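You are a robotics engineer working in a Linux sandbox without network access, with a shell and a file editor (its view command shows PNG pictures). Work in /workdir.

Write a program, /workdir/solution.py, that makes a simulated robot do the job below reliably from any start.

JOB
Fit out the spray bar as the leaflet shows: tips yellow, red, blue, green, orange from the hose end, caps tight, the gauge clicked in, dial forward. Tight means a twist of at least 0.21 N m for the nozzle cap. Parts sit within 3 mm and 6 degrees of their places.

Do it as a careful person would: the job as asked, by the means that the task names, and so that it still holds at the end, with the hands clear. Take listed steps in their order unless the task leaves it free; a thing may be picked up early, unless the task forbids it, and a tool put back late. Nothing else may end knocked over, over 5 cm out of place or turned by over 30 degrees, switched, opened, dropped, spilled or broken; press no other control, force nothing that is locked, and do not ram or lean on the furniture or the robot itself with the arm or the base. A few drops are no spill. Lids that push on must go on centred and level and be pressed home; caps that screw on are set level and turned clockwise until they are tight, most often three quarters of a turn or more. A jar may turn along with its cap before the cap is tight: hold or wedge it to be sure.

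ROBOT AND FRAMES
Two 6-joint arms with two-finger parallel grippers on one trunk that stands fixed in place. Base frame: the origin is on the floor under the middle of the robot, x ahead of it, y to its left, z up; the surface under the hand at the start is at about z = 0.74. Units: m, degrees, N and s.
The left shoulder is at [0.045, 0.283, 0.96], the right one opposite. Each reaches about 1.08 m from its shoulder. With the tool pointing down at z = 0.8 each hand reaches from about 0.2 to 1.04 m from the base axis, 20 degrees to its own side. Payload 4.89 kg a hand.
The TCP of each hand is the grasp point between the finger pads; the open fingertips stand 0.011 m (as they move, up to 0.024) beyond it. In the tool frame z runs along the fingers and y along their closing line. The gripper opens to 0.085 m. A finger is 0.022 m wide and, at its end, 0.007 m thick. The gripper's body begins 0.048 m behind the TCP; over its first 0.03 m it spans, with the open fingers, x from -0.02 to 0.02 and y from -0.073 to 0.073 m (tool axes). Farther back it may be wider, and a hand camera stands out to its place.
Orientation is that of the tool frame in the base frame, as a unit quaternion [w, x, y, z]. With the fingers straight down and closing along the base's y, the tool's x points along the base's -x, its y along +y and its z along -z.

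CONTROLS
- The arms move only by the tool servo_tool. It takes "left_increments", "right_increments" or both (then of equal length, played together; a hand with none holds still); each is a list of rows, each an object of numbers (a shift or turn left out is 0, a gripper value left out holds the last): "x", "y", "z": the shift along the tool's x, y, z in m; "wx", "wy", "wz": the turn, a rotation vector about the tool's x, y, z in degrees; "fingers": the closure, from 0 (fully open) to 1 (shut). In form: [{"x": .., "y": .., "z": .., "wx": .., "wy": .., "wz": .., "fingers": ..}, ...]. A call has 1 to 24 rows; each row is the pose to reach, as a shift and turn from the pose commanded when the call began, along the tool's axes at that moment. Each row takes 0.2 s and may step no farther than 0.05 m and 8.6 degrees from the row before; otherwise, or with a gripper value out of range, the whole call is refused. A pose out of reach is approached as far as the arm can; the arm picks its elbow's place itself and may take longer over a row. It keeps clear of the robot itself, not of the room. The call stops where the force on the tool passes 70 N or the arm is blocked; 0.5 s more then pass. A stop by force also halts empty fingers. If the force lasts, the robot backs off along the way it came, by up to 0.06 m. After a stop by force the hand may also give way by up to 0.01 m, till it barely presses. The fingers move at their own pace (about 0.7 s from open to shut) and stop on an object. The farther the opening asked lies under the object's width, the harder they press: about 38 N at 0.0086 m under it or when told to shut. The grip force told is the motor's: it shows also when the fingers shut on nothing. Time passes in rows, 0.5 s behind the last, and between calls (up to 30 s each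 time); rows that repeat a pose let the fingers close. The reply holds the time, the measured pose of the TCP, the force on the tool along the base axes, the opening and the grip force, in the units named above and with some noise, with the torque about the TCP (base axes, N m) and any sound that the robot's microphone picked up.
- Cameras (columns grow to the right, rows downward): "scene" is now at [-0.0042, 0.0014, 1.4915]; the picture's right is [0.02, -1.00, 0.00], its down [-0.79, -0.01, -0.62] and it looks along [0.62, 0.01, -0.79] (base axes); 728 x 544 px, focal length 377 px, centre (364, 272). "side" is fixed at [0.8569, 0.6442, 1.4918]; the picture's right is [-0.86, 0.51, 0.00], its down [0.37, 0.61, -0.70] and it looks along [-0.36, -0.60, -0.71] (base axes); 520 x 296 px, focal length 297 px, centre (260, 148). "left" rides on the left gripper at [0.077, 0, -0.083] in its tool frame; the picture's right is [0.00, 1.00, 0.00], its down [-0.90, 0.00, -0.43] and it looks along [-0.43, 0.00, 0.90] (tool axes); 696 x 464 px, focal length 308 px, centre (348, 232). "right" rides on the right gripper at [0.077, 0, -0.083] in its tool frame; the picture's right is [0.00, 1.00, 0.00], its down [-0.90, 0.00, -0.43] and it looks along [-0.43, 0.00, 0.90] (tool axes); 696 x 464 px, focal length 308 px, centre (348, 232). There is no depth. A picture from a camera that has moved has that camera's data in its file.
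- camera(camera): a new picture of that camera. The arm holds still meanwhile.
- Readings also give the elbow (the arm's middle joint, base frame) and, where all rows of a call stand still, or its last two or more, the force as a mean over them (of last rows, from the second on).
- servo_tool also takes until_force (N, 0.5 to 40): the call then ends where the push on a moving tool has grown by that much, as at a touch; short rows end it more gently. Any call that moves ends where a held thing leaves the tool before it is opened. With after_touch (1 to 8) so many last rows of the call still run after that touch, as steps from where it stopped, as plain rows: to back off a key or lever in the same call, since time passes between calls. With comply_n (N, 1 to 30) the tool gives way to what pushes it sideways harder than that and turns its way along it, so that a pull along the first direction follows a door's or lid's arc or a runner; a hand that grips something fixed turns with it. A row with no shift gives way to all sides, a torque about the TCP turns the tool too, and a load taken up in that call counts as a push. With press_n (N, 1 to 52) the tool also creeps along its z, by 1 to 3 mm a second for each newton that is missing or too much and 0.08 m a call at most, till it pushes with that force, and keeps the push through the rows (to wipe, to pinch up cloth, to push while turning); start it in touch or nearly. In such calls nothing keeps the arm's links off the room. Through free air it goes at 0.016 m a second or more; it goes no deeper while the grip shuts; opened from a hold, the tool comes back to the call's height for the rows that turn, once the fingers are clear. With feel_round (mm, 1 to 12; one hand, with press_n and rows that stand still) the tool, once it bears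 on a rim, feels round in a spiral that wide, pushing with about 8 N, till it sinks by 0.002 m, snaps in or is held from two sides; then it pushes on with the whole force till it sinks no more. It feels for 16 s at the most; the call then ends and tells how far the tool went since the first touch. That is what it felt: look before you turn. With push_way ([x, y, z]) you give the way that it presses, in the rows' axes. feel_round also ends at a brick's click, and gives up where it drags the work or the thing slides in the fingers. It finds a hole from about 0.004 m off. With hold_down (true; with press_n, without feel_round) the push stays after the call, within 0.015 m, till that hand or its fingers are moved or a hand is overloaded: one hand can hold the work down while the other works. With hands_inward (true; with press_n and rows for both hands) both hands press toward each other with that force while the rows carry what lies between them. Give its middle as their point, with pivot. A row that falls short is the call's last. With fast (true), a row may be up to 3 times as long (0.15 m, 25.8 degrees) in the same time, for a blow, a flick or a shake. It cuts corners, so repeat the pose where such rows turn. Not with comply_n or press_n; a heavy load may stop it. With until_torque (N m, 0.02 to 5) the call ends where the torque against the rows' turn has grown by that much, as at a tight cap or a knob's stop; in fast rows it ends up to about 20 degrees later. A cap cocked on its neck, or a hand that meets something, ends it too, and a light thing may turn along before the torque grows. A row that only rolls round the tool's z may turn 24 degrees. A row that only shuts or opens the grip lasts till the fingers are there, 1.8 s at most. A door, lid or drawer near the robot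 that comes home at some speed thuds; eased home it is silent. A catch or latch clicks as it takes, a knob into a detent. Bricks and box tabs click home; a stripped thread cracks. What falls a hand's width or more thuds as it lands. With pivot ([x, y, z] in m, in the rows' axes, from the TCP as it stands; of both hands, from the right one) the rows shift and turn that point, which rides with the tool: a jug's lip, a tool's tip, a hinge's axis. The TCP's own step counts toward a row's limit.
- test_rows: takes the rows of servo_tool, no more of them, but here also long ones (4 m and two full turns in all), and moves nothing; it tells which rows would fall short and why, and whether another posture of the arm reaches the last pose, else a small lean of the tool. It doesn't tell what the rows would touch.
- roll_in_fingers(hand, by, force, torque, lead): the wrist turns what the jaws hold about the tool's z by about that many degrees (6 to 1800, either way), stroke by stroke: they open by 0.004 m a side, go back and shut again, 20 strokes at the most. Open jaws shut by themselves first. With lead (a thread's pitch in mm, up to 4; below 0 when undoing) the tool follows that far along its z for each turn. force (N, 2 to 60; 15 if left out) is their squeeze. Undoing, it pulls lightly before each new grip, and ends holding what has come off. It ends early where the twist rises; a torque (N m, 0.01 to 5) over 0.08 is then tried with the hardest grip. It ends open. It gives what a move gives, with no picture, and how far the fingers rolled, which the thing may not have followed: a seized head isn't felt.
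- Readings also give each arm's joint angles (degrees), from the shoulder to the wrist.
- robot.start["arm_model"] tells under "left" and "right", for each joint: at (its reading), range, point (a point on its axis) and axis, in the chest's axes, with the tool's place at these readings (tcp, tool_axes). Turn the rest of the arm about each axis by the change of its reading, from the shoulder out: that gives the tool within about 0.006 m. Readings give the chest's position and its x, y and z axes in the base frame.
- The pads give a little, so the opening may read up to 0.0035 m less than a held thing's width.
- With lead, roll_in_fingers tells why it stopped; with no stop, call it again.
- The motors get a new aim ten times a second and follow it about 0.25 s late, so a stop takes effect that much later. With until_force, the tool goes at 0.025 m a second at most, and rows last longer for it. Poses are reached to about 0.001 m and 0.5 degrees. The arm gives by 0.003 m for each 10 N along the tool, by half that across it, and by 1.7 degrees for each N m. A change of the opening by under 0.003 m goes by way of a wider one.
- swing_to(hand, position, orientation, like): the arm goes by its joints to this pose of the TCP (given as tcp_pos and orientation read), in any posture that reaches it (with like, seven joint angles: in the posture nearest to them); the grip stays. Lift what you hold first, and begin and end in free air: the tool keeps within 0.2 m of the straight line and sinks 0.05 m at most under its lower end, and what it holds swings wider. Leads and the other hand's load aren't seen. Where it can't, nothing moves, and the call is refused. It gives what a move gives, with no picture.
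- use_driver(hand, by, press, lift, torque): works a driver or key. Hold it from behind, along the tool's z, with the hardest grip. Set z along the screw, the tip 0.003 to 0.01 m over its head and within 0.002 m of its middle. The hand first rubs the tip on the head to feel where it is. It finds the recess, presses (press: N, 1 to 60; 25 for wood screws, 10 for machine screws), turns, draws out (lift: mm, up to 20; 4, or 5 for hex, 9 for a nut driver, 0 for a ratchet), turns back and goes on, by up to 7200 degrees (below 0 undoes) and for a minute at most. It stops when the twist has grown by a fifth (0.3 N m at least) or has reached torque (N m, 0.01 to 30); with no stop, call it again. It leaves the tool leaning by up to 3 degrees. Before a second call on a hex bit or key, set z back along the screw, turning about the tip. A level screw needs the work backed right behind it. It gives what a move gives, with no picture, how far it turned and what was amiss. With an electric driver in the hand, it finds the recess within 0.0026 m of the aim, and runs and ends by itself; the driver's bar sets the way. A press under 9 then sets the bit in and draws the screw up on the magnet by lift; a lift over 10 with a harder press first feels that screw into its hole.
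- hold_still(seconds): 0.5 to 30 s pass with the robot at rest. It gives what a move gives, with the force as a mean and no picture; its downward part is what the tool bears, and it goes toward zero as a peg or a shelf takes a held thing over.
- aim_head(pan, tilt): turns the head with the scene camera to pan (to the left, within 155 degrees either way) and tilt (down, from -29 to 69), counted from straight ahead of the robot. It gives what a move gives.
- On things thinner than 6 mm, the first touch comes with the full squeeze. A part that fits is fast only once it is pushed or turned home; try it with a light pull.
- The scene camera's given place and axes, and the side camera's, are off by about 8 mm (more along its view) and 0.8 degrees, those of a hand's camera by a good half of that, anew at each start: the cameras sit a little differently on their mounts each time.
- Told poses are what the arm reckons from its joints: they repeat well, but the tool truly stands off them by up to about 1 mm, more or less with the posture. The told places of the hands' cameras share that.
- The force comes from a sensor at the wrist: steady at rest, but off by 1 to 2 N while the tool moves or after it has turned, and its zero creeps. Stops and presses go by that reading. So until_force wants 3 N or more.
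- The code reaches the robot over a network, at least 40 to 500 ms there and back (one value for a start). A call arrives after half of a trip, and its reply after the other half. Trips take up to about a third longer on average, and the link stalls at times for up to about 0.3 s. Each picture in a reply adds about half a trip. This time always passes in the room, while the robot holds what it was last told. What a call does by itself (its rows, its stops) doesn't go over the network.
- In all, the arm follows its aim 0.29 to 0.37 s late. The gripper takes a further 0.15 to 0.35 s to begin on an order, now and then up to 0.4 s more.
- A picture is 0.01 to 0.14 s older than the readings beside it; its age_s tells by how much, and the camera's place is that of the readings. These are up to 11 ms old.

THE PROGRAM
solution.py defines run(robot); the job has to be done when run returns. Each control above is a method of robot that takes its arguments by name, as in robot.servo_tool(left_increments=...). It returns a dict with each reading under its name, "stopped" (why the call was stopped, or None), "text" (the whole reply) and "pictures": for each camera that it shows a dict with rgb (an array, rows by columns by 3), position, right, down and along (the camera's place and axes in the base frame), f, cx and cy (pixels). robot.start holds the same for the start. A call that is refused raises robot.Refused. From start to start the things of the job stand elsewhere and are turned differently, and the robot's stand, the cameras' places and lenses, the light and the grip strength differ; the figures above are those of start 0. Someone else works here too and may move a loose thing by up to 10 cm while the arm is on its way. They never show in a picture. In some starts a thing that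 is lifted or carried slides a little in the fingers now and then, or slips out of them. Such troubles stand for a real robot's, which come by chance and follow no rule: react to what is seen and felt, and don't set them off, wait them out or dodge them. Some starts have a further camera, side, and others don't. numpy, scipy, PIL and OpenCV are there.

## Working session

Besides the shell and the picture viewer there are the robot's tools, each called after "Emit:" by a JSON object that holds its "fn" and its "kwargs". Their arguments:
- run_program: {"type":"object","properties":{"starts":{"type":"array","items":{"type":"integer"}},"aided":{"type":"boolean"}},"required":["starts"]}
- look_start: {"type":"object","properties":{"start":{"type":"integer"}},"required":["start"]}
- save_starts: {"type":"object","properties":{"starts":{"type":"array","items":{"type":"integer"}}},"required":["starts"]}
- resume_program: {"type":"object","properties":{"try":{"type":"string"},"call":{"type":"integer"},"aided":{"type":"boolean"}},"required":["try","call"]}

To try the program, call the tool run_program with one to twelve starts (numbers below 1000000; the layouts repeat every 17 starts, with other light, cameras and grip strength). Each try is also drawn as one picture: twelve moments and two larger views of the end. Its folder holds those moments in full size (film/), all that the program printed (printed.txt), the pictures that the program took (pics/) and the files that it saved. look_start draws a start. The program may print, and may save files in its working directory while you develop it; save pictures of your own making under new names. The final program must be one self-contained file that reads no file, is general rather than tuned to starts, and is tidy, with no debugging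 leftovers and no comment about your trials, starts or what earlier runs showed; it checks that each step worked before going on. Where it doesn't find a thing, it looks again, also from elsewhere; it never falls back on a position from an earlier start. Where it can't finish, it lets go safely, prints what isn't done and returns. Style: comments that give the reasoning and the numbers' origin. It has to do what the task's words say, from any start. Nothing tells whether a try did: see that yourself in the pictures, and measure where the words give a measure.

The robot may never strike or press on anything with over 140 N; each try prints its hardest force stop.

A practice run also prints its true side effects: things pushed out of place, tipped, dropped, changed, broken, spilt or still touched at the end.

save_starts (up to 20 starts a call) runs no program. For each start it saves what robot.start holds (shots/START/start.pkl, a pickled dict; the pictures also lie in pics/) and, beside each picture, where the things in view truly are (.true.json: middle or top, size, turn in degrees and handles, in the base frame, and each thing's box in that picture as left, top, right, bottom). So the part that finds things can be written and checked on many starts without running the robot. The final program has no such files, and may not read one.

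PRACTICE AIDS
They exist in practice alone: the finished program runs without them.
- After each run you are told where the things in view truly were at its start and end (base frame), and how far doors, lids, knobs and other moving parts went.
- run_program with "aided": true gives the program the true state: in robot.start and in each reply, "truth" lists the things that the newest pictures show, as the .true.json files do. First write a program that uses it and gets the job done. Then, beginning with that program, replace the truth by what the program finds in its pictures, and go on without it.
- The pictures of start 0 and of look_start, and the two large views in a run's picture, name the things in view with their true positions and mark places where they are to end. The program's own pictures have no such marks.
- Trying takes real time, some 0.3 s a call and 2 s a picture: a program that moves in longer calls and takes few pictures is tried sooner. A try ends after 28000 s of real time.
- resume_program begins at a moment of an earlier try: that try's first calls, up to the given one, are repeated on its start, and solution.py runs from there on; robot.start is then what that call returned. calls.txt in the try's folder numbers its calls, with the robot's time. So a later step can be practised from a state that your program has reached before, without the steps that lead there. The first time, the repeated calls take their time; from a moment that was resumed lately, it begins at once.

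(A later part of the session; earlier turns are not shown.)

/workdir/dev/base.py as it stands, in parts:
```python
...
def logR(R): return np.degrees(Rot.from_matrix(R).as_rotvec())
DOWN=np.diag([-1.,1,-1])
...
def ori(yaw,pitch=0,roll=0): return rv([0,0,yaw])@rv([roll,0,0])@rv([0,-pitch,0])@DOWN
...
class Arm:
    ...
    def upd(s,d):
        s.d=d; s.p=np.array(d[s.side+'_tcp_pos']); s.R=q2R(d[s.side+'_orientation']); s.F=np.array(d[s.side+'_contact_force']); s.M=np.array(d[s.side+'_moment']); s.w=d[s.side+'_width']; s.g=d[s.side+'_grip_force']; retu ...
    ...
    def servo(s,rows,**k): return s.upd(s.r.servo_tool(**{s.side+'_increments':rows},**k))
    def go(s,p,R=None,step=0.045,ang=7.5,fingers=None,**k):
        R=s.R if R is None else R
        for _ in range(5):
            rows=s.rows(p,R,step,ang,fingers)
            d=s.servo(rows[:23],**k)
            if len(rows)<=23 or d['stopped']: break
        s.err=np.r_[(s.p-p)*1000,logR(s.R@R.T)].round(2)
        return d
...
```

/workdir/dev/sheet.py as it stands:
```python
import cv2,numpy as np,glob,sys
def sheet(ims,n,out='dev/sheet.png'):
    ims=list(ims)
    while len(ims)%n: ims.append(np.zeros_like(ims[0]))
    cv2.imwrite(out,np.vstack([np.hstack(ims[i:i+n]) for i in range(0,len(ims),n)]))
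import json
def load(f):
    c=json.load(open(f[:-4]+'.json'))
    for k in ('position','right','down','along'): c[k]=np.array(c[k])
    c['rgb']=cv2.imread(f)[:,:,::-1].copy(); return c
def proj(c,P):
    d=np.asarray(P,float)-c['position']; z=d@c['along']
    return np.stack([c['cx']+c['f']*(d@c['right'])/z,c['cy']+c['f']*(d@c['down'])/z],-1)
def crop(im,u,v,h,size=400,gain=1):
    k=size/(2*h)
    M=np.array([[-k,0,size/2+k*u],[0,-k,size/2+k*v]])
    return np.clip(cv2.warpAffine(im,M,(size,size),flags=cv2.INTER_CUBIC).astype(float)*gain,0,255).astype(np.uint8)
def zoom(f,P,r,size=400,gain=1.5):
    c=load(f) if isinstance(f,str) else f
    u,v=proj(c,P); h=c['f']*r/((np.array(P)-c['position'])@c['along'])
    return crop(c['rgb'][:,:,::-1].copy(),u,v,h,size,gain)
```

```bash
cd /workdir; head -30 runs/004_start0/printed.txt | cut -c1-150; python3 -c "
import sys; sys.path.insert(0,'dev')
from sheet import *
f=sorted(glob.glob('runs/004_start0/pics/*.png'))[4:]
print(f[-6:])
ims=[]
for x,P in zip(f[-6:],[(0.5494,-0.1197,0.9804)]*3+[(0.5495,-0.1202,0.9799)]*3):
    c=load(x)
    a,b=np.meshgrid(np.arange(-120,120,0.4),np.arange(210,-40,-0.4))
    W=np.stack([P[0]+a/1000,P[1]+0*a,P[2]+b/1000],-1); uv=proj(c,W).astype(np.float32)
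    im=cv2.remap(c['rgb'][:,:,::-1],uv[...,0],uv[...,1],cv2.INTER_CUBIC); im=(255*(im/255)**0.6).astype(np.uint8)
    im[25::50]=(0,0,255); im[:,::50]=(0,0,255); im[525]=(0,255,255); im[:,300]=(0,255,255)
    ims.append(im)
sheet([ims[0],ims[3],ims[4],ims[5]],4)
"
```

```text
left [-0.2  -0.1  -0.53  0.34 -0.04 -0.07] [-0.2  -0.3   0.37 -0.11 -0.04  0.02] [-0.2  -0.4   0.07 -0.11 -0.04  0.02]
left [ 0.15  0.5  -0.38 -0.11  0.11 -0.11] [-0.25 -0.1   0.52 -0.11  0.11 -0.11] [-0.15  0.    0.52 -0.11  0.11 -0.11]
left [ 1.01  0.4  -0.67  0.34 -0.11  0.34] [-0.19  0.6   0.33 -0.23 -0.23 -0.23] [ 0.01 -0.5   0.03  0.23  0.23  0.11]
left [-0.14  0.24  0.03 -0.1  -0.06 -0.16] [-0.14  0.14  0.03 -0.1  -0.06  0.41] [-0.14  0.14  0.03 -0.1  -0.06 -0.1 ]
left [ 0.26 -0.74 -0.07  0.41  0.03 -0.1 ] [ 0.26  0.26  0.13 -0.06 -0.1  -0.1 ] [ 0.26  0.36  0.03 -0.06 -0.1  -0.1 ]
left [-0.65  0.26 -0.07 -0.06  0.1   0.26] [ 0.25 -0.94 -0.07 -0.06  0.1  -0.25] [ 0.45  0.06 -0.17 -0.06  0.1   0.26]
left [-0.71  0.49 -0.07  0.11  0.12 -0.08] [ 0.19 -0.31  0.03  0.11  0.12  0.03] [ 0.09 -0.11  0.13  0.12 -0.34  0.03]
left [-0.2   0.21 -0.26 -0.15  0.21  0.2 ] [-0.3   0.11  0.04 -0.16 -0.26 -0.44] [ 0.7   0.11  0.04 -0.15  0.21  0.2 ]
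left [-0.01 -0.2   0.14  0.11 -0.28  0.03] [ 0.09 -0.3   0.24  0.22  0.34  0.07] [ 0.09  0.4  -0.76 -0.36 -0.17  0.01]
left [-1.11 -0.1  -0.36  0.36 -0.17 -0.01] [-0.21 -0.   -0.26 -0.25  0.31  0.04] [ 0.19 -0.3   0.44  0.25 -0.17 -0.04]
left [-0.04  0.   -0.43 -0.27 -0.18 -0.17] [ 0.06 -0.2  -0.23  0.31  0.41 -0.19] [-0.04  0.1  -0.33 -0.15 -0.04  0.39]
left [-0.24  0.2   0.47  0.09 -0.18 -0.14] [ 0.56  0.1  -0.33 -0.05 -0.18 -0.22] [ 0.76  0.1   0.27 -0.04  0.29  0.36]
left [-0.79  0.    0.17 -0.14 -0.04 -0.09] [ 0.61  0.3  -0.23 -0.05 -0.04 -0.22] [-0.39  0.2  -0.03 -0.05 -0.04 -0.22]
left [-1.1   1.1   0.06  0.24  0.08  0.49] [ 0.5  -0.6   0.26  0.24  0.08 -0.  ] [ 0.3   0.5   0.36 -0.24  0.08 -0.  ]
right [ 2.   -0.3  -1.63 -0.14  0.29 -0.09] [-0.4  -0.4   0.27 -0.14 -0.18 -0.09] [-0.3  -0.5   0.17 -0.14 -0.18 -0.09]
right [ 0.35 -0.1   0.02  0.34  0.34  0.  ] [ 0.25  0.1   0.12 -0.34 -0.23  0.  ] [-0.35  0.2   0.32  0.34 -0.23  0.  ]
right [-0.49  0.   -0.27  0.23  0.46  0.11] [-0.49  0.   -0.47 -0.34 -0.11  0.  ] [ 0.71 -0.2   0.53 -0.34 -0.11  0.  ]
right [ 0.06  0.36 -0.37  0.16  0.04  0.25] [ 0.06  0.36 -0.27  0.21  0.14 -0.26] [-0.14 -0.74  0.63  0.21  0.14 -0.26]
right [ 0.16  0.64  0.13 -0.14 -0.21  0.41] [ 0.06 -0.56 -0.57 -0.14 -0.21 -0.1 ] [-0.04  0.44  0.33 -0.11  0.2  -0.1 ]
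right [-0.05 -0.56  0.23  0.11  0.2   0.1 ] [-0.45  0.44  0.03  0.08 -0.31  0.1 ] [ 0.75 -0.36  0.23  0.11  0.2   0.16]
right [-0.81  0.41 -0.37 -0.23  0.   -0.38] [ 0.19  0.01 -0.27  0.34 -0.    0.31] [ 0.29  0.11 -0.17 -0.34  0.   -0.38]
right [ 0.3  -0.01  0.34  0.07  0.03  0.25] [ 0.2  -0.11  0.34 -0.01  0.05 -0.24] [ 0.1  -0.01 -0.46  0.    0.09  0.35]
right [ 0.49  0.5   0.14 -0.04 -0.28 -0.25] [-0.61 -0.2   0.04 -0.04  0.09 -0.25] [ 0.59 -0.2   0.14  0.01  0.09  0.36]
right [-1.01  0.   -0.56  0.36 -0.17 -0.01] [-0.01  0.   -0.36 -0.33 -0.02 -0.1 ] [-0.01  0.    0.64  0.14 -0.02 -0.07]
right [-0.24  0.3  -0.43 -0.22 -0.04  0.05] [-0.24  0.1  -0.53  0.36  0.07  0.04] [-0.04  0.    0.57 -0.11 -0.04  0.02]
right [ 0.46  0.2   0.07  0.   -0.04  0.  ] [ 0.56  0.2   0.17 -0.22 -0.04  0.05] [-0.44 -0.7  -0.03 -0.22 -0.04  0.05]
right [ 0.51  0.5   1.07  0.25 -0.04  0.06] [-0.19  0.3   0.17  0.36 -0.04  0.04] [-0.19 -0.3  -0.63 -0.21  0.54 -0.42]
right [-0.9   0.5   1.66  0.16 -0.32  0.32] [ 0.1   0.5  -0.84  0.08  0.08 -0.16] [ 0.3   0.6   0.06 -0.24  0.08  0.16]
0.085 0.0852 [0.4203 0.2497 0.7509] [ 0.1 -0.6 -0.1] stopped in row 15 (left hand): the force on the tool changed by as much as was asked; the command
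0.06 0.0605 [0.4198 0.2503 0.7588] [-0.1 -0.2  0.9] stopped in row 11 (left hand): the force on the tool changed by as much as was asked; the commande
['runs/004_start0/pics/177_left.png', 'runs/004_start0/pics/179_left.png', 'runs/004_start0/pics/181_left.png', 'runs/004_start0/pics/186_left.png', 'runs/004_start0/pics/188_left.png', 'runs/004_start0/pics/190_left.png']
```

View /workdir/dev/sheet.png

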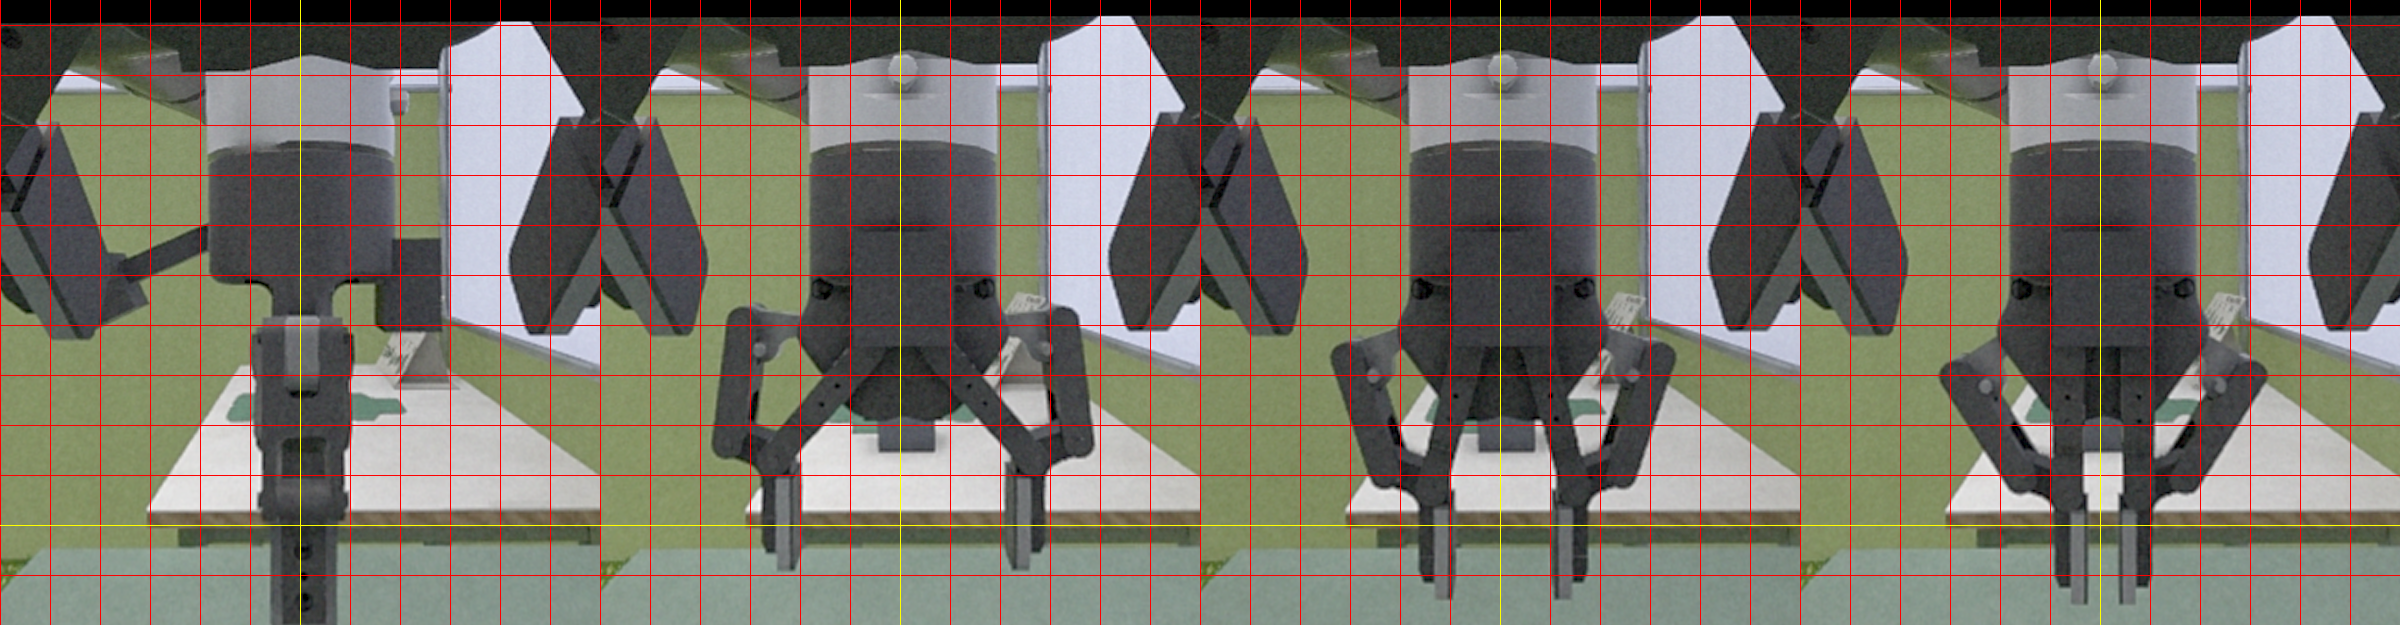

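```bash
cd /workdir; cat dev/base.py > solution.py; cat >> solution.py <<'E'
def run(robot):
    L=Arm(robot,'left'); R=Arm(robot,'right')
    L.go([0.6,0.2,0.9],DOWN)
    def f(): return '%.1f,%.1f,%.1f'%tuple((L.p-[0.6,0.2,0.9])*1000)
    for ax,st,n in (('x',0.0002,14),('x',-0.0002,10),('y',0.0002,10),('z',0.0002,8)):
        o=[]
        for i in range(n): L.servo([{ax:st}]); o.append(f())
        print(ax,st,' '.join(o))
    for ax,st,n in (('wy',0.1,12),('wz',0.1,10)):
        o=[]
        for i in range(n): L.servo([{ax:st}]); o.append(f()+'|%.2f,%.2f,%.2f'%tuple(logR(L.R@DOWN)))
        print(ax,st,' '.join(o))
    L.go([0.6,0.2,0.9],ori(30))
    o=[]
    for i in range(14): L.servo([{'x':0.0002}]); o.append(f())
    print('yaw30',' '.join(o))
    o=[]
    for i in range(3): L.upd(robot.hold_still(seconds=1)); o.append(f())
    print('hold',' '.join(o))
    for kw in ({'until_force':5},{'comply_n':5}):
        o=[]
        for i in range(10): L.servo([{'x':0.0002}],**kw); o.append(f())
        print(kw,' '.join(o))
E
```

```text
(no output)
```

Emit:
{"fn": "run_program", "kwargs": {"starts": [1], "aided": true}}

```text
start 1: the program ran to its end; ended at 97 s after 103 calls; force stops 0; side effects: none; picture: runs/005_start1/film.png
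truly, at the start (base frame, m): nozzle strainer middle [0.425, -0.071, 0.754], turned 100.0 degrees; yellow nozzle tip middle [0.669, -0.12, 0.751], turned -18.0 degrees; nozzle strainer middle [0.638, 0.249, 0.754], turned -171.0 degrees; red nozzle tip middle [0.54, -0.259, 0.751], turned -131.0 degrees; nozzle strainer middle [0.533, 0.389, 0.754], turned 68.0 degrees; blue nozzle tip middle [0.733, -0.33, 0.751], turned -131.0 degrees; nozzle strainer middle [0.72, 0.312, 0.754], turned 84.0 degrees; green nozzle tip middle [0.477, -0.202, 0.751], turned -109.0 degrees; nozzle strainer middle [0.484, 0.342, 0.754], turned 151.0 degrees; orange nozzle tip middle [0.572, 0.108, 0.751], turned 10.0 degrees; nozzle cap middle [0.625, 0.356, 0.749], turned 3.0 degrees; nozzle cap middle [0.699, 0.194, 0.749], turned 123.0 degrees; nozzle cap middle [0.408, 0.2, 0.749], turned 72.0 degrees; nozzle cap middle [0.686, 0.013, 0.749], turned -115.0 degrees; nozzle cap middle [0.687, -0.245, 0.749], turned 139.0 degrees; pressure gauge middle [0.615, -0.354, 0.776], turned 113.0 degrees
truly, at the end (base frame, m): nozzle strainer middle [0.425, -0.071, 0.754], turned 100.0 degrees; yellow nozzle tip middle [0.669, -0.12, 0.751], turned -18.0 degrees; nozzle strainer middle [0.638, 0.249, 0.754], turned -171.0 degrees; red nozzle tip middle [0.54, -0.259, 0.751], turned -131.0 degrees; nozzle strainer middle [0.533, 0.389, 0.754], turned 68.0 degrees; blue nozzle tip middle [0.733, -0.33, 0.751], turned -131.0 degrees; nozzle strainer middle [0.72, 0.312, 0.754], turned 84.0 degrees; green nozzle tip middle [0.477, -0.202, 0.751], turned -109.0 degrees; nozzle strainer middle [0.484, 0.342, 0.754], turned 151.0 degrees; orange nozzle tip middle [0.572, 0.108, 0.751],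 turned 10.0 degrees; nozzle cap middle [0.625, 0.356, 0.749], turned 3.0 degrees; nozzle cap middle [0.699, 0.194, 0.749], turned 123.0 degrees; nozzle cap middle [0.408, 0.2, 0.749], turned 72.0 degrees; nozzle cap middle [0.686, 0.013, 0.749], turned -115.0 degrees; nozzle cap middle [0.687, -0.245, 0.749], turned 139.0 degrees; pressure gauge middle [0.615, -0.354, 0.776], turned 113.0 degrees
x 0.0002 -0.3,0.1,-0.1 -0.3,0.1,-0.1 -0.3,0.1,-0.1 -0.3,0.1,-0.1 -1.5,-0.1,0.0 -1.5,-0.1,-0.1 -1.5,-0.1,0.0 -1.5,-0.1,0.0 -1.5,-0.1,0.0 -2.5,0.0,0.1 -2.5,0.1,0.1 -2.5,0.1,0.1 -2.5,0.1,0.1 -2.5,0.1,0.1
x -0.0002 -2.5,0.1,0.1 -2.5,0.1,0.1 -2.5,0.1,0.1 -2.5,0.1,0.1 -2.5,0.1,0.1 -1.2,0.2,0.1 -1.3,0.2,0.2 -1.3,0.2,0.2 -1.3,0.2,0.2 -1.3,0.2,0.2
y 0.0002 -1.3,0.2,0.2 -1.3,0.2,0.2 -1.3,0.2,0.2 -1.3,0.2,0.2 -0.4,1.1,0.2 -0.4,1.0,0.2 -0.4,1.0,0.2 -0.4,1.0,0.2 -0.4,1.0,0.2 -0.5,2.2,0.0
z 0.0002 -0.5,2.1,0.0 -0.5,2.1,0.0 -0.5,2.1,-1.1 -0.5,2.1,-1.1 -0.5,2.1,-1.1 -0.5,2.1,-1.1 -0.5,2.1,-1.1 -0.3,2.1,-1.9
wy 0.1 -0.3,2.1,-1.8|0.00,-0.11,0.00 -0.3,2.1,-1.9|0.00,-0.11,0.00 -0.5,2.1,-1.9|0.00,0.46,0.00 -0.5,2.1,-1.8|0.00,0.46,0.00 -0.5,2.1,-1.8|0.00,0.46,0.00 -0.5,2.1,-1.8|0.00,0.46,0.00 -0.5,2.1,-1.8|0.00,0.46,0.00 -0.5,2.1,-1.9|0.00,0.92,0.00 -0.4,2.1,-1.8|0.00,0.92,0.00 -0.4,2.1,-1.8|0.00,0.92,0.00 -0.4,2.1,-1.8|0.00,0.92,0.00 -0.4,2.1,-1.8|0.00,0.92,0.00
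wz 0.1 -0.4,2.1,-1.8|0.00,0.92,0.00 -0.4,2.1,-1.8|0.00,0.92,0.00 -0.3,2.1,-1.7|-0.11,1.38,-0.46 -0.3,2.1,-1.7|0.00,1.26,-0.34 -0.3,2.1,-1.8|0.00,1.26,-0.34 -0.3,2.1,-1.8|0.00,1.26,-0.34 -0.3,2.1,-1.8|0.00,1.26,-0.34 -0.3,2.1,-1.8|0.00,1.26,-0.92 -0.3,2.1,-1.8|0.00,1.26,-0.92 -0.3,2.1,-1.8|0.00,1.26,-0.92
yaw30 -0.7,0.1,0.4 -0.7,0.1,0.4 -0.7,0.1,0.4 -1.8,-1.2,0.4 -1.8,-1.1,0.3 -1.8,-1.1,0.3 -1.8,-1.1,0.3 -1.8,-1.1,0.3 -1.7,-1.1,0.3 -2.5,-1.3,0.6 -2.5,-1.2,0.5 -2.5,-1.2,0.5 -2.4,-1.2,0.5 -2.5,-1.2,0.5
hold -2.5,-1.2,0.5 -2.4,-1.2,0.5 -2.4,-1.2,0.5
{'until_force': 5} -3.6,-2.2,0.3 -3.5,-2.1,0.2 -3.5,-2.1,0.2 -3.5,-2.2,0.2 -3.5,-2.1,0.2 -3.5,-2.2,0.2 -4.5,-2.2,0.5 -4.4,-2.2,0.4 -4.4,-2.2,0.5 -4.4,-2.2,0.5
{'comply_n': 5} -4.4,-2.2,0.5 -5.5,-3.2,0.3 -5.4,-3.2,0.4 -5.4,-3.2,0.4 -5.4,-3.2,0.4 -5.4,-3.2,0.4 -5.4,-3.2,0.4 -5.4,-3.2,0.4 -6.6,-3.2,0.4 -6.5,-3.1,0.4
```

```bash
cd /workdir
cat > dev/ba.py <<'E'
import sys; sys.path.insert(0,'dev')
from sheet import *
from scipy.optimize import least_squares
from scipy.spatial.transform import Rotation as Rot
import itertools,pickle
out={}
for side in ('left','right'):
    fs=sorted(glob.glob(f'runs/004_start0/pics/*_{side}.png'))[:15]
    C=[load(f) for f in fs]
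    sift=cv2.SIFT_create(contrastThreshold=0.01)
    K=[]
    for c in C:
        m=np.zeros((464,696),np.uint8); m[:270]=1; m[:420,250:450]=1
        k,d=sift.detectAndCompute(cv2.cvtColor(c['rgb'],cv2.COLOR_RGB2GRAY),m); K.append((np.array([x.pt for x in k])-0.25,d))
    I=[];J=[];A=[];B=[]
    for i,j in itertools.combinations(range(len(C)),2):
        for a,b in cv2.BFMatcher().knnMatch(K[i][1],K[j][1],k=2):
            if a.distance<0.6*b.distance: I.append(i);J.append(j);A.append(K[i][0][a.queryIdx]);B.append(K[j][0][a.trainIdx])
    I,J,A,B=map(np.array,(I,J,A,B))
    Rm=np.array([np.stack([c['right'],c['down'],c['along']],1) for c in C]); P=np.array([c['position'] for c in C])
    def res(x):
        x=np.r_[x,np.zeros(10-len(x))]
        R2=Rm@Rot.from_rotvec(np.radians(x[3:6])).as_matrix(); P2=P+Rm@x[:3]/1000
        def ray(U,I):
            n=(U-[347.5+x[8],231.5+x[9]])/(308.2+x[6]); n=n*(1+x[7]*(n**2).sum(1,keepdims=True))
            d=np.einsum('nij,nj->ni',R2[I],np.c_[n,np.ones(len(n))]); return d/np.linalg.norm(d,axis=1,keepdims=True)
        a,b=ray(A,I),ray(B,J); t=P2[J]-P2[I]
        na=np.cross(t,a); nb=np.cross(t,b)
        return 308*(na*b).sum(1)/np.sqrt((na**2).sum(1)+(nb**2).sum(1))
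    x=np.zeros(6)
    for fs_ in (5,2,0.5): x=least_squares(res,x,loss='cauchy',f_scale=fs_).x
    out[side]=x
    for n in (6,7,8,10):
        s=least_squares(res,np.r_[x,np.zeros(n-6)],loss='cauchy',f_scale=0.5); r=res(s.x)
        print(side,s.x.round(3),len(r),(abs(r)<1).sum(),np.median(abs(r[abs(r)<2])).round(3),s.cost.round(1))
pickle.dump(out,open('dev/cal0.pkl','wb'))
E
python3 dev/ba.py
```

```text
left [-0.924  4.038 -4.224  0.186 -0.185 -0.285] 1510 470 0.341 1015.8
left [-0.546  3.809 -5.728  0.142 -0.256 -0.283  1.737] 1510 471 0.363 1015.2
left [-4.310e-01  3.964e+00 -6.077e+00  1.720e-01 -2.760e-01 -2.730e-01
  1.668e+00 -3.000e-03] 1510 469 0.348 1014.8
left [-3.880e-01  4.010e+00 -5.659e+00  1.000e-01 -1.310e-01 -2.880e-01
  1.503e+00 -1.000e-03  9.150e-01  4.770e-01] 1510 469 0.333 1014.3
right [-2.916  0.966 -3.163  0.339 -0.077  0.343] 1279 477 0.3 818.4
right [-2.897  0.95  -2.894  0.34  -0.081  0.342 -0.293] 1279 479 0.302 818.4
right [-2.899e+00  9.460e-01 -3.011e+00  3.490e-01 -8.000e-02  3.490e-01
 -4.460e-01 -2.000e-03] 1279 478 0.296 818.3
right [-2.477  1.013 -2.964  0.23   0.01   0.35  -0.119 -0.     1.094  0.87 ] 1279 475 0.295 817.7
```

```bash
cd /workdir; cat >> dev/sheet.py <<'E'
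from scipy.spatial.transform import Rotation as Rot
import pickle
def loadc(f,cal=None):
    c=load(f); cal=cal or pickle.load(open('dev/cal0.pkl','rb')); x=cal['left' if 'left' in f else 'right']
    Rm=np.stack([c['right'],c['down'],c['along']],1); R2=Rm@Rot.from_rotvec(np.radians(x[3:6])).as_matrix()
    c['position']=c['position']+Rm@x[:3]/1000; c['right'],c['down'],c['along']=R2.T; c['cx']-=.5; c['cy']-=.5; return c
def rect(c,o,ex,ey,w,h,res=0.25,grid=10,gam=0.6):
    a,b=np.meshgrid(np.arange(0,w,res),np.arange(0,h,res))
    W=np.array(o)+a[...,None]*np.array(ex)/1000+b[...,None]*np.array(ey)/1000; uv=proj(c,W).astype(np.float32)
    im=cv2.remap(c['rgb'][:,:,::-1],uv[...,0],uv[...,1],cv2.INTER_CUBIC); im=(255*(im/255)**gam).astype(np.uint8)
    if grid:
        g=int(round(grid/res)); im[::g,::3]=(0,0,255); im[::3,::g]=(0,0,255)
    return im
E
python3 -c "
import sys; sys.path.insert(0,'dev')
from sheet import *
f=sorted(glob.glob('runs/004_start0/pics/*left.png'))
a=rect(loadc(f[1]),[0.68,0.26,0.746],[0,-1,0],[-1,0,0],480,220)
b=np.hstack([rect(loadc(f[9]),[0.618,0.26,0.85],[0,-1,0],[0,0,-1],240,120),rect(loadc(f[10]),[0.618,0.02,0.85],[0,-1,0],[0,0,-1],240,120)])
cv2.imwrite('dev/sheet.png',np.vstack([a,b]))
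"
```

```text
(no output)
```

View /workdir/dev/sheet.png

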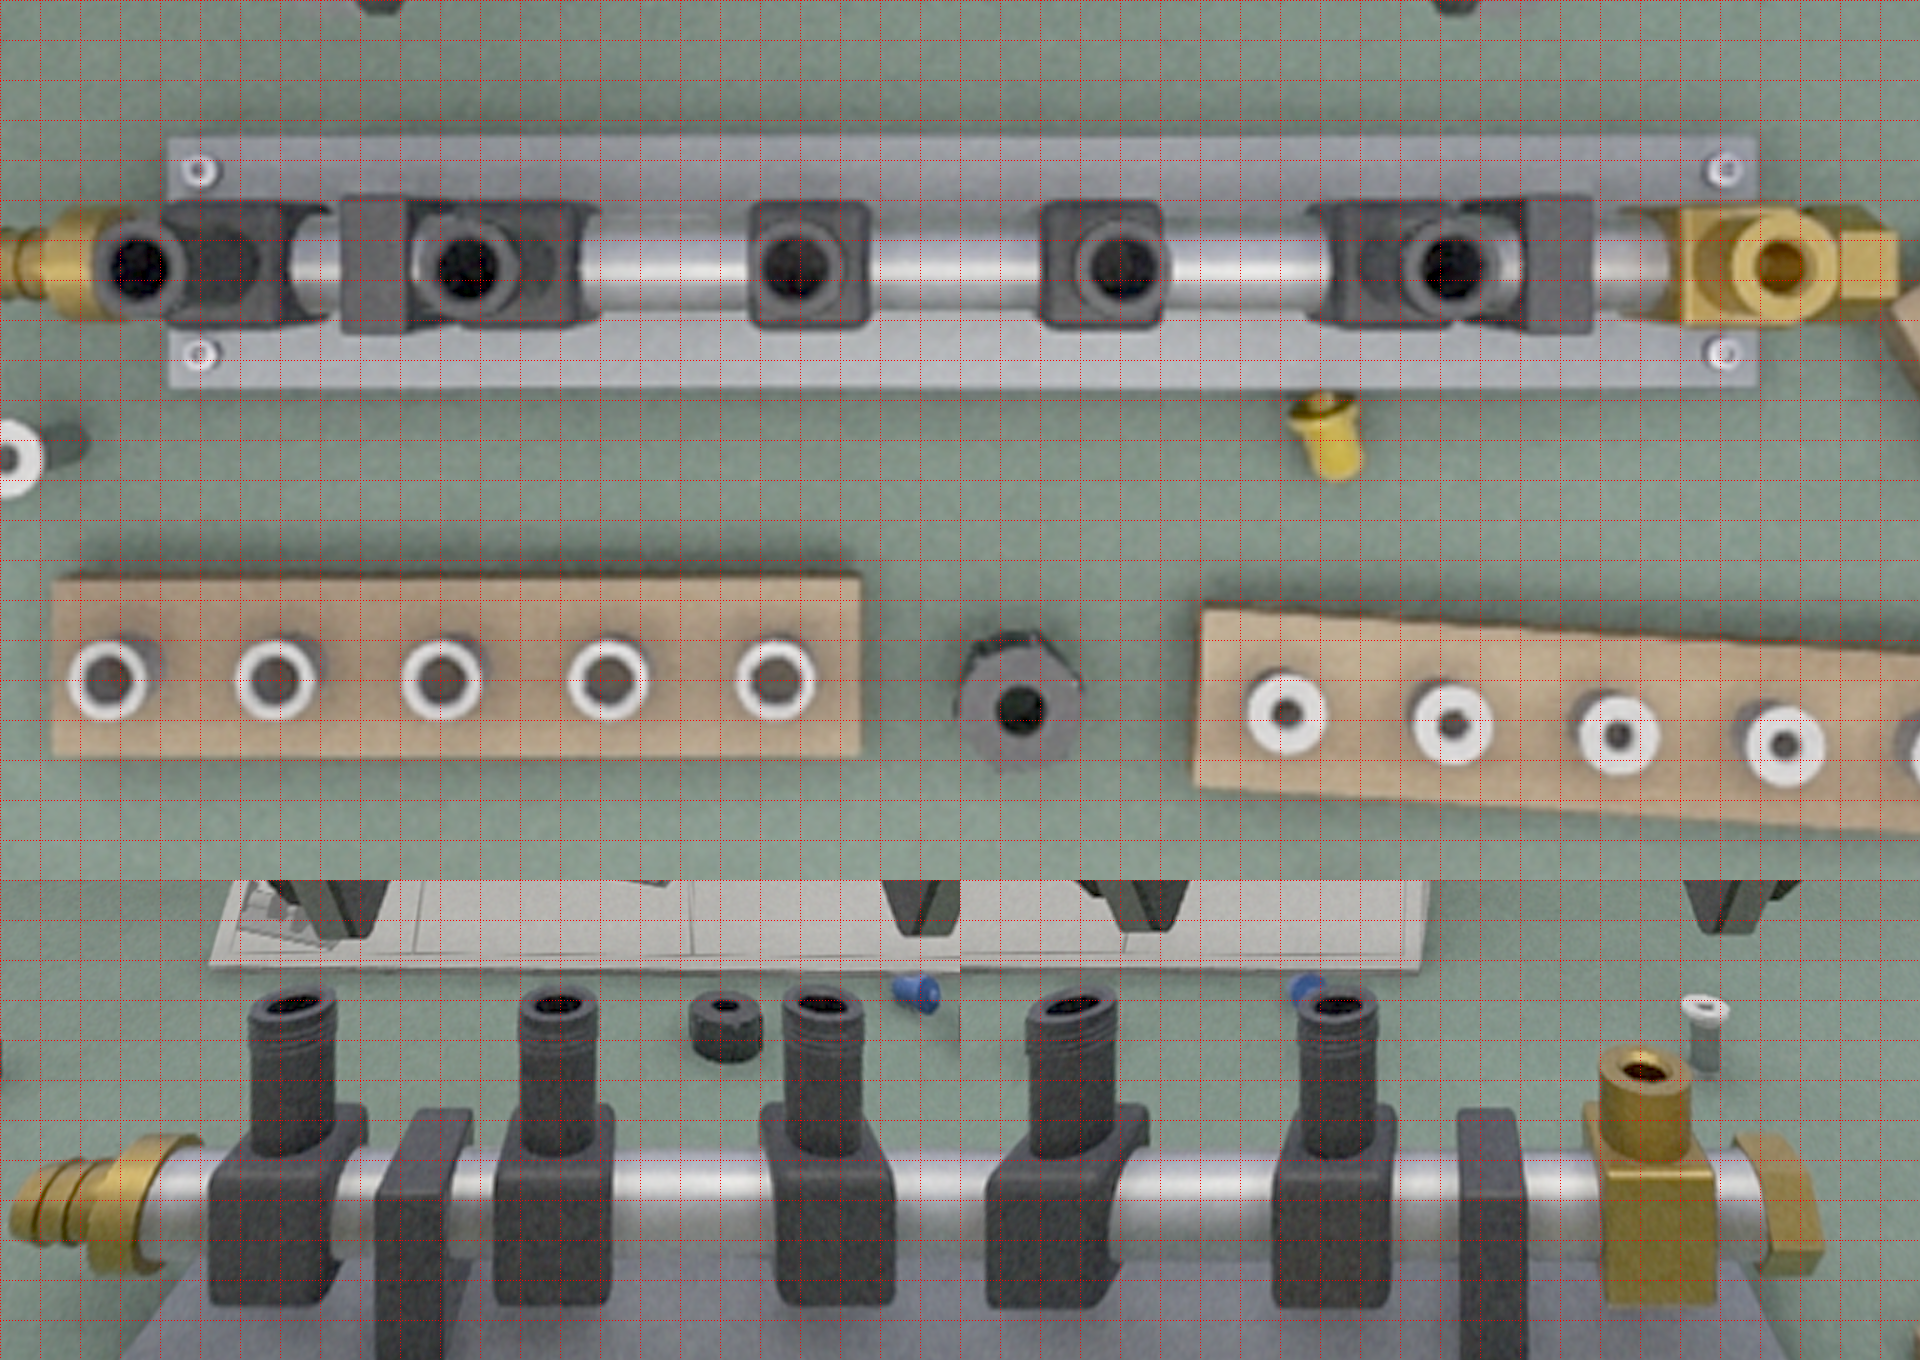

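```bash
cd /workdir; mkdir -p src; cat > dev/circ.py <<'E'
import sys; sys.path.insert(0,'dev')
from sheet import *
from scipy.optimize import least_squares
from scipy import ndimage
def sample(c,img,W):
    uv=proj(c,W).astype(np.float32); return cv2.remap(img,uv[...,0],uv[...,1],cv2.INTER_CUBIC,borderMode=cv2.BORDER_REPLICATE)
def circle(c,img,C,r,search):
    C=np.array(C,float); px=((C-c['position'])@c['along'])/c['f']
    A=np.linspace(0,2*np.pi,40,endpoint=False); U=np.c_[np.cos(A),np.sin(A),0*A]
    g=np.arange(-search,search+1e-9,px*0.7); S=np.stack(np.meshgrid(g,g,[0]),-1).reshape(-1,1,3)
    d=sample(c,img,C+S+U*(r+1.3*px))-sample(c,img,C+S+U*(r-1.3*px))
    sc=np.sort(d,1)[:,:28].mean(1); C=C+S[sc.argmax(),0]
    r0=r
    for it in range(3):
        t=np.linspace(-2.5,2.5,21)*px
        pr=sample(c,img,C+U[:,None]*(r+t)[None,:,None]); gr=np.maximum(np.diff(pr,axis=1),0)**2+1e-9; tm=(t[1:]+t[:-1])/2
        gr*=np.exp(-(tm/px)**2/8)
        e=(gr*tm).sum(1)/gr.sum(1); w=np.ones(40); M=np.c_[U[:,:2],np.ones(40)]
        for k in range(4):
            x=np.linalg.lstsq(M*w[:,None],e*w,rcond=None)[0]; res=(e-M@x)/px; w=1/np.sqrt(1+(res/0.4)**2)
        C=C+[x[0],x[1],0]; r+=x[2]
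    return C,r,sc.max(),np.sqrt((res**2).mean())
def tri(obs):
    A=0;b=0
    for o,p in obs:
        d=(p-o)/np.linalg.norm(p-o); M=np.eye(3)-np.outer(d,d); A=A+M; b=b+M@o
    X=np.linalg.solve(A,b)
    return X,np.array([np.linalg.norm(np.cross(X-o,(p-o)/np.linalg.norm(p-o))) for o,p in obs])
if __name__=='__main__':
  np.set_printoptions(suppress=True,linewidth=200)
  T=[('neck',[0.6135,0.187-0.066*i,0.819],0.0062,1) for i in range(5)]+[('coupler',[0.6135,-0.151,0.802],0.0062,1),('couplerO',[0.6135,-0.151,0.802],0.011,-1),('cap',[0.506,0.006,0.7575],0.0062,1),('str',[0.569,0.246,0.768],0.009,-1),('strI',[0.569,0.246,0.768],0.0032,1),('str',[0.423,0.08,0.768],0.009,-1),('tip',[0.443,-0.077,0.762],0.003,-1),('ring',[0.515,0.1455,0.757],0.01,-1),('ringI',[0.515,0.1455,0.757],0.006,1),('ring2',[0.506,-0.058,0.757],0.01,-1),('ring2I',[0.506,-0.058,0.757],0.0035,1),('screw',[0.5915,0.21,0.748],0.0045,-1),('screw',[0.6375,-0.171,0.748],0.0045,-1)]
  for side in ('left','right'):
    Cs=[loadc(f) for f in sorted(glob.glob(f'runs/004_start0/pics/*_{side}.png'))[:15]]
    for n,C,r,pol in T:
        obs=[];q=[]
        for c in Cs:
            u,v=proj(c,C); d=c['position']-C
            if not(20<u<676 and 20<v<275) or d[2]/np.linalg.norm(d)<0.72: continue
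            img=c['rgb'].astype(np.float32).mean(2)*pol
            P,rr,sc,rms=circle(c,img,C,r,0.004); obs.append((c['position'],P)); q.append((rr*1000,sc,rms))
        if len(obs)>1:
            X,e=tri(obs); print(side,n,(X*1000).round(2),np.median(q,0).round(2),(e*1000).round(2))
E
python3 dev/circ.py
```

```text
left neck [614.78 184.98 820.05] [ 6.31 41.46  0.19] [0.24 0.12 0.15 0.31 0.32]
left neck [614.84 120.   820.22] [ 6.38 35.07  0.25] [0.32 0.36 0.12 0.16 0.12 0.19 0.33 0.1  0.34 0.21]
left neck [614.76  55.04 820.41] [ 6.34 38.02  0.22] [0.31 0.26 0.22 0.12 0.14 0.15 0.08 0.32 0.3  0.09 0.29]
left neck [614.76 -10.03 820.33] [ 6.34 40.88  0.23] [0.42 0.32 0.42 0.17 0.03 0.22 0.28 0.18]
left neck [614.7  -74.88 820.42] [ 6.38 37.06  0.26] [0.6  0.2  0.07 0.32 0.1  0.22]
left coupler [ 614.65 -150.29  803.75] [ 6.06 60.77  0.16] [0.44 0.46 0.08]
left couplerO [ 614.8  -150.04  805.43] [11.38 45.35  0.58] [0.31 0.21 0.12]
left cap [506.08   5.93 756.98] [ 6.31 54.34  0.11] [0.46 0.32 0.27 0.21 0.04 0.2  0.29 0.15 0.13 0.34]
left str [568.74 245.95 766.75] [  9.02 114.9    0.09] [0.35 0.21 0.13 0.18 0.18 0.26]
left strI [568.64 246.04 766.31] [  3.48 130.35   0.1 ] [0.34 0.16 0.17 0.12 0.1  0.26]
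left str [423.21  79.58 768.2 ] [  8.95 112.8    0.1 ] [0.05 0.06 0.03]
left tip [442.61 -77.21 761.1 ] [  3.22 108.67   0.09] [0.38 0.18 0.08 0.13]
left ring [514.75 144.94 761.04] [ 9.48 83.51  0.08] [0.47 0.27 0.15 0.17 0.07 0.23 0.07 0.18 0.03 0.29]
left ringI [514.66 144.95 760.55] [  6.21 114.44   0.17] [0.32 0.35 0.11 0.03 0.14 0.22 0.16 0.1  0.13 0.22]
left ring2 [506.19 -57.94 759.68] [ 9.44 82.01  0.09] [0.48 0.27 0.23 0.17 0.26 0.33 0.12 0.13]
left ring2I [506.1  -58.03 759.09] [  3.77 125.26   0.13] [0.56 0.31 0.23 0.21 0.21 0.33 0.02 0.18]
left screw [590.77 208.68 749.94] [ 3.97 39.4   0.2 ] [1.23 1.3  0.23 0.57 2.09 1.61 1.46]
left screw [ 637.76 -170.11  751.01] [ 3.98 48.24  0.15] [1.37 5.73 3.07 2.17 1.31]
right neck [615.82 184.86 821.8 ] [ 6.24 36.36  0.18] [0.03 0.1  0.12]
right neck [615.68 120.23 821.61] [ 6.38 35.16  0.21] [0.17 0.31 0.17 0.41 0.09 0.24]
right neck [615.69  55.31 821.57] [ 6.33 33.68  0.26] [0.3  0.22 0.14 0.36 0.31 0.4  0.22 0.3  0.46]
right neck [615.72  -9.64 821.46] [ 6.3  33.52  0.15] [0.22 0.26 0.24 0.28 0.08 0.3  0.1  0.27 0.42]
right neck [615.68 -74.69 821.41] [ 6.38 35.3   0.2 ] [0.29 0.35 0.24 0.29 0.1  0.17 0.47 0.24 0.08 0.37]
right coupler [ 615.64 -149.67  805.72] [ 6.28 74.06  0.09] [0.19 0.09 0.3  0.37 0.3 ]
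right couplerO [ 615.7  -149.83  806.46] [11.4  41.13  0.37] [0.29 0.03 0.32 0.16 0.47]
right cap [507.16   6.24 757.87] [ 6.31 48.79  0.09] [0.12 0.11 0.42 0.21 0.17 0.08 0.16 0.19 0.09 0.17]
right str [569.88 245.82 768.64] [  9.06 101.03   0.1 ] [0.16 0.01 0.27 0.15]
right strI [569.84 245.97 768.15] [  3.49 111.36   0.13] [0.22 0.15 0.29 0.1 ]
right str [424.    80.05 768.48] [ 9.02 86.72  0.1 ] [0.08 0.15 0.07]
right tip [443.9  -76.68 762.33] [ 3.33 89.19  0.08] [0.12 0.21 0.31 0.08 0.04 0.09]
right ring [515.88 145.25 762.26] [ 9.57 75.16  0.08] [0.2  0.19 0.21 0.13 0.37 0.16 0.06]
right ringI [515.77 145.31 761.68] [  6.22 103.54   0.14] [0.16 0.19 0.18 0.12 0.26 0.16 0.11]
right ring2 [507.24 -57.67 760.36] [ 9.48 67.46  0.09] [0.09 0.18 0.3  0.22 0.14 0.05 0.18 0.13 0.18 0.09 0.23]
right ring2I [507.14 -57.68 759.89] [  3.75 101.13   0.13] [0.3  0.27 0.46 0.23 0.13 0.15 0.11 0.12 0.16 0.18 0.15]
right screw [593.29 210.88 748.2 ] [ 4.14 40.59  0.21] [0.57 0.49 0.27 1.95 0.76]
right screw [ 637.93 -170.84  748.69] [ 4.03 51.92  0.14] [1.07 1.05 6.43 4.33 1.06 1.11 1.63]
```

```bash
cd /workdir
cat > dev/barf.py <<'E'
import sys; sys.path.insert(0,'dev')
from sheet import *
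import itertools
def ground(c,uv,z):
    uv=np.asarray(uv,float); d=c['along']+(uv[...,:1]-c['cx'])/c['f']*c['right']+(uv[...,1:]-c['cy'])/c['f']*c['down']
    return c['position']+d*((z-c['position'][2])/d[...,2:])
def sample(c,img,W):
    uv=proj(c,W).astype(np.float32); return cv2.remap(img,uv[...,0],uv[...,1],cv2.INTER_LINEAR)
def findbar(c):
    hsv=cv2.cvtColor(c['rgb'].astype(np.float32)/255,cv2.COLOR_RGB2HSV); h,s,v=hsv.transpose(2,0,1)
    tab=(h>95)&(h<185)&(s>0.1)&(s<0.45)&(v>0.2); t=np.median(c['rgb'][tab],0)
    n=c['rgb'].astype(np.float32)/t.astype(np.float32)*np.float32([0.36,0.47,0.41]); h,s,v=cv2.cvtColor(n,cv2.COLOR_RGB2HSV).transpose(2,0,1)
    brass=((h>33)&(h<62)&(s>0.5)&(v>0.2)).astype(np.uint8)
    k,lab,st,ce=cv2.connectedComponentsWithStats(brass)
    P=ground(c,ce[1:][st[1:,4]>=5],0.772); P=P[(P[:,0]>0.35)&(P[:,0]<1)&(abs(P[:,1])<0.7)]
    dark=cv2.GaussianBlur(np.clip((0.33-v)/0.12,0,1),(0,0),1); br=cv2.GaussianBlur(brass.astype(np.float32),(0,0),1)
    best=(-9,)
    g=np.arange(-0.02,0.021,0.003)
    for a,b in itertools.permutations(P,2):
        if abs(np.linalg.norm(a-b)-0.395)>0.04: continue
        y0=np.arctan2(*(b-a)[1::-1]); o=a+(b-a)*0.46
        H=np.stack(np.meshgrid(o[0]+g,o[1]+g,y0+np.radians(np.arange(-4,4.1,0.5))),-1).reshape(-1,1,3)
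        def at(img,us,z):
            us=np.array(us)/1000; W=np.stack([H[...,0]+np.cos(H[...,2])*us,H[...,1]+np.sin(H[...,2])*us,z+0*H[...,0]*us],-1); return sample(c,img,W).mean(1)
        N=[-130,-65,0,65,130]
        sc=at(dark,N,0.77)+at(dark,N,0.815)-at(dark,[-32,32,97,-152],0.775)-at(dark,N,0.845)+at(br,[-172,-188,240],0.77)+at(br,[205],0.8)
        if sc.max()>best[0]: best=(sc.max(),H[sc.argmax(),0],t)
    return best
if __name__=='__main__':
    allp=[];ims=[]
    for s in range(17):
        c=load(f'shots/{s}/pics/000_scene.png'); sc,H,t=findbar(c); print(s,round(sc,2),H[:2].round(3),np.degrees(H[2]).round(1),t)
        u=np.array([np.cos(H[2]),np.sin(H[2]),0]); v=np.array([-u[1],u[0],0]); o=np.r_[H[:2],0.74]
        for f in glob.glob(f'shots/{s}/pics/*.true.json'):
            for t in json.load(open(f))['things']: allp.append([(t['centre']-o)@u,(t['centre']-o)@v])
        ims.append(rect(c,o-0.7*u+0.5*v,u,-v,1400,1000,res=4,grid=100,gam=0.8))
    print(np.min(allp,0),np.max(allp,0)); sheet(ims[:15],5)
E
python3 dev/barf.py
```

```text
0 3.53 [0.615 0.061] -92.9 [ 96. 119. 110.]
1 2.9 [0.64  0.081] -92.0 [113. 138. 124.]
2 3.04 [0.736 0.148] -91.2 [ 88. 112. 101.]
3 3.34 [0.696 0.11 ] -90.3 [117. 132. 112.]
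4 2.97 [0.725 0.111] -92.4 [ 95. 112. 100.]
5 3.15 [0.684 0.05 ] -90.7 [117. 138. 116.]
6 3.21 [0.595 0.168] -92.7 [104. 123. 108.]
7 3.42 [0.657 0.009] -90.9 [117. 143. 129.]
8 2.88 [0.715 0.068] -91.6 [117. 144. 134.]
9 3.09 [0.715 0.071] -90.1 [ 81. 100.  89.]
10 2.98 [ 0.662 -0.239] -91.7 [ 96. 118. 109.]
11 3.39 [0.668 0.15 ] -91.2 [104. 126. 109.]
12 2.95 [ 0.641 -0.04 ] -90.7 [113. 138. 123.]
13 3.11 [0.61  0.138] -93.0 [ 99. 117. 106.]
14 3.18 [0.672 0.011] -90.6 [123. 146. 131.]
15 3.0 [0.691 0.063] -93.1 [115. 142. 129.]
16 3.16 [0.72  0.051] -92.2 [117. 145. 129.]
[-0.38969143 -0.30003544] [0.47352815 0.23718494]
```

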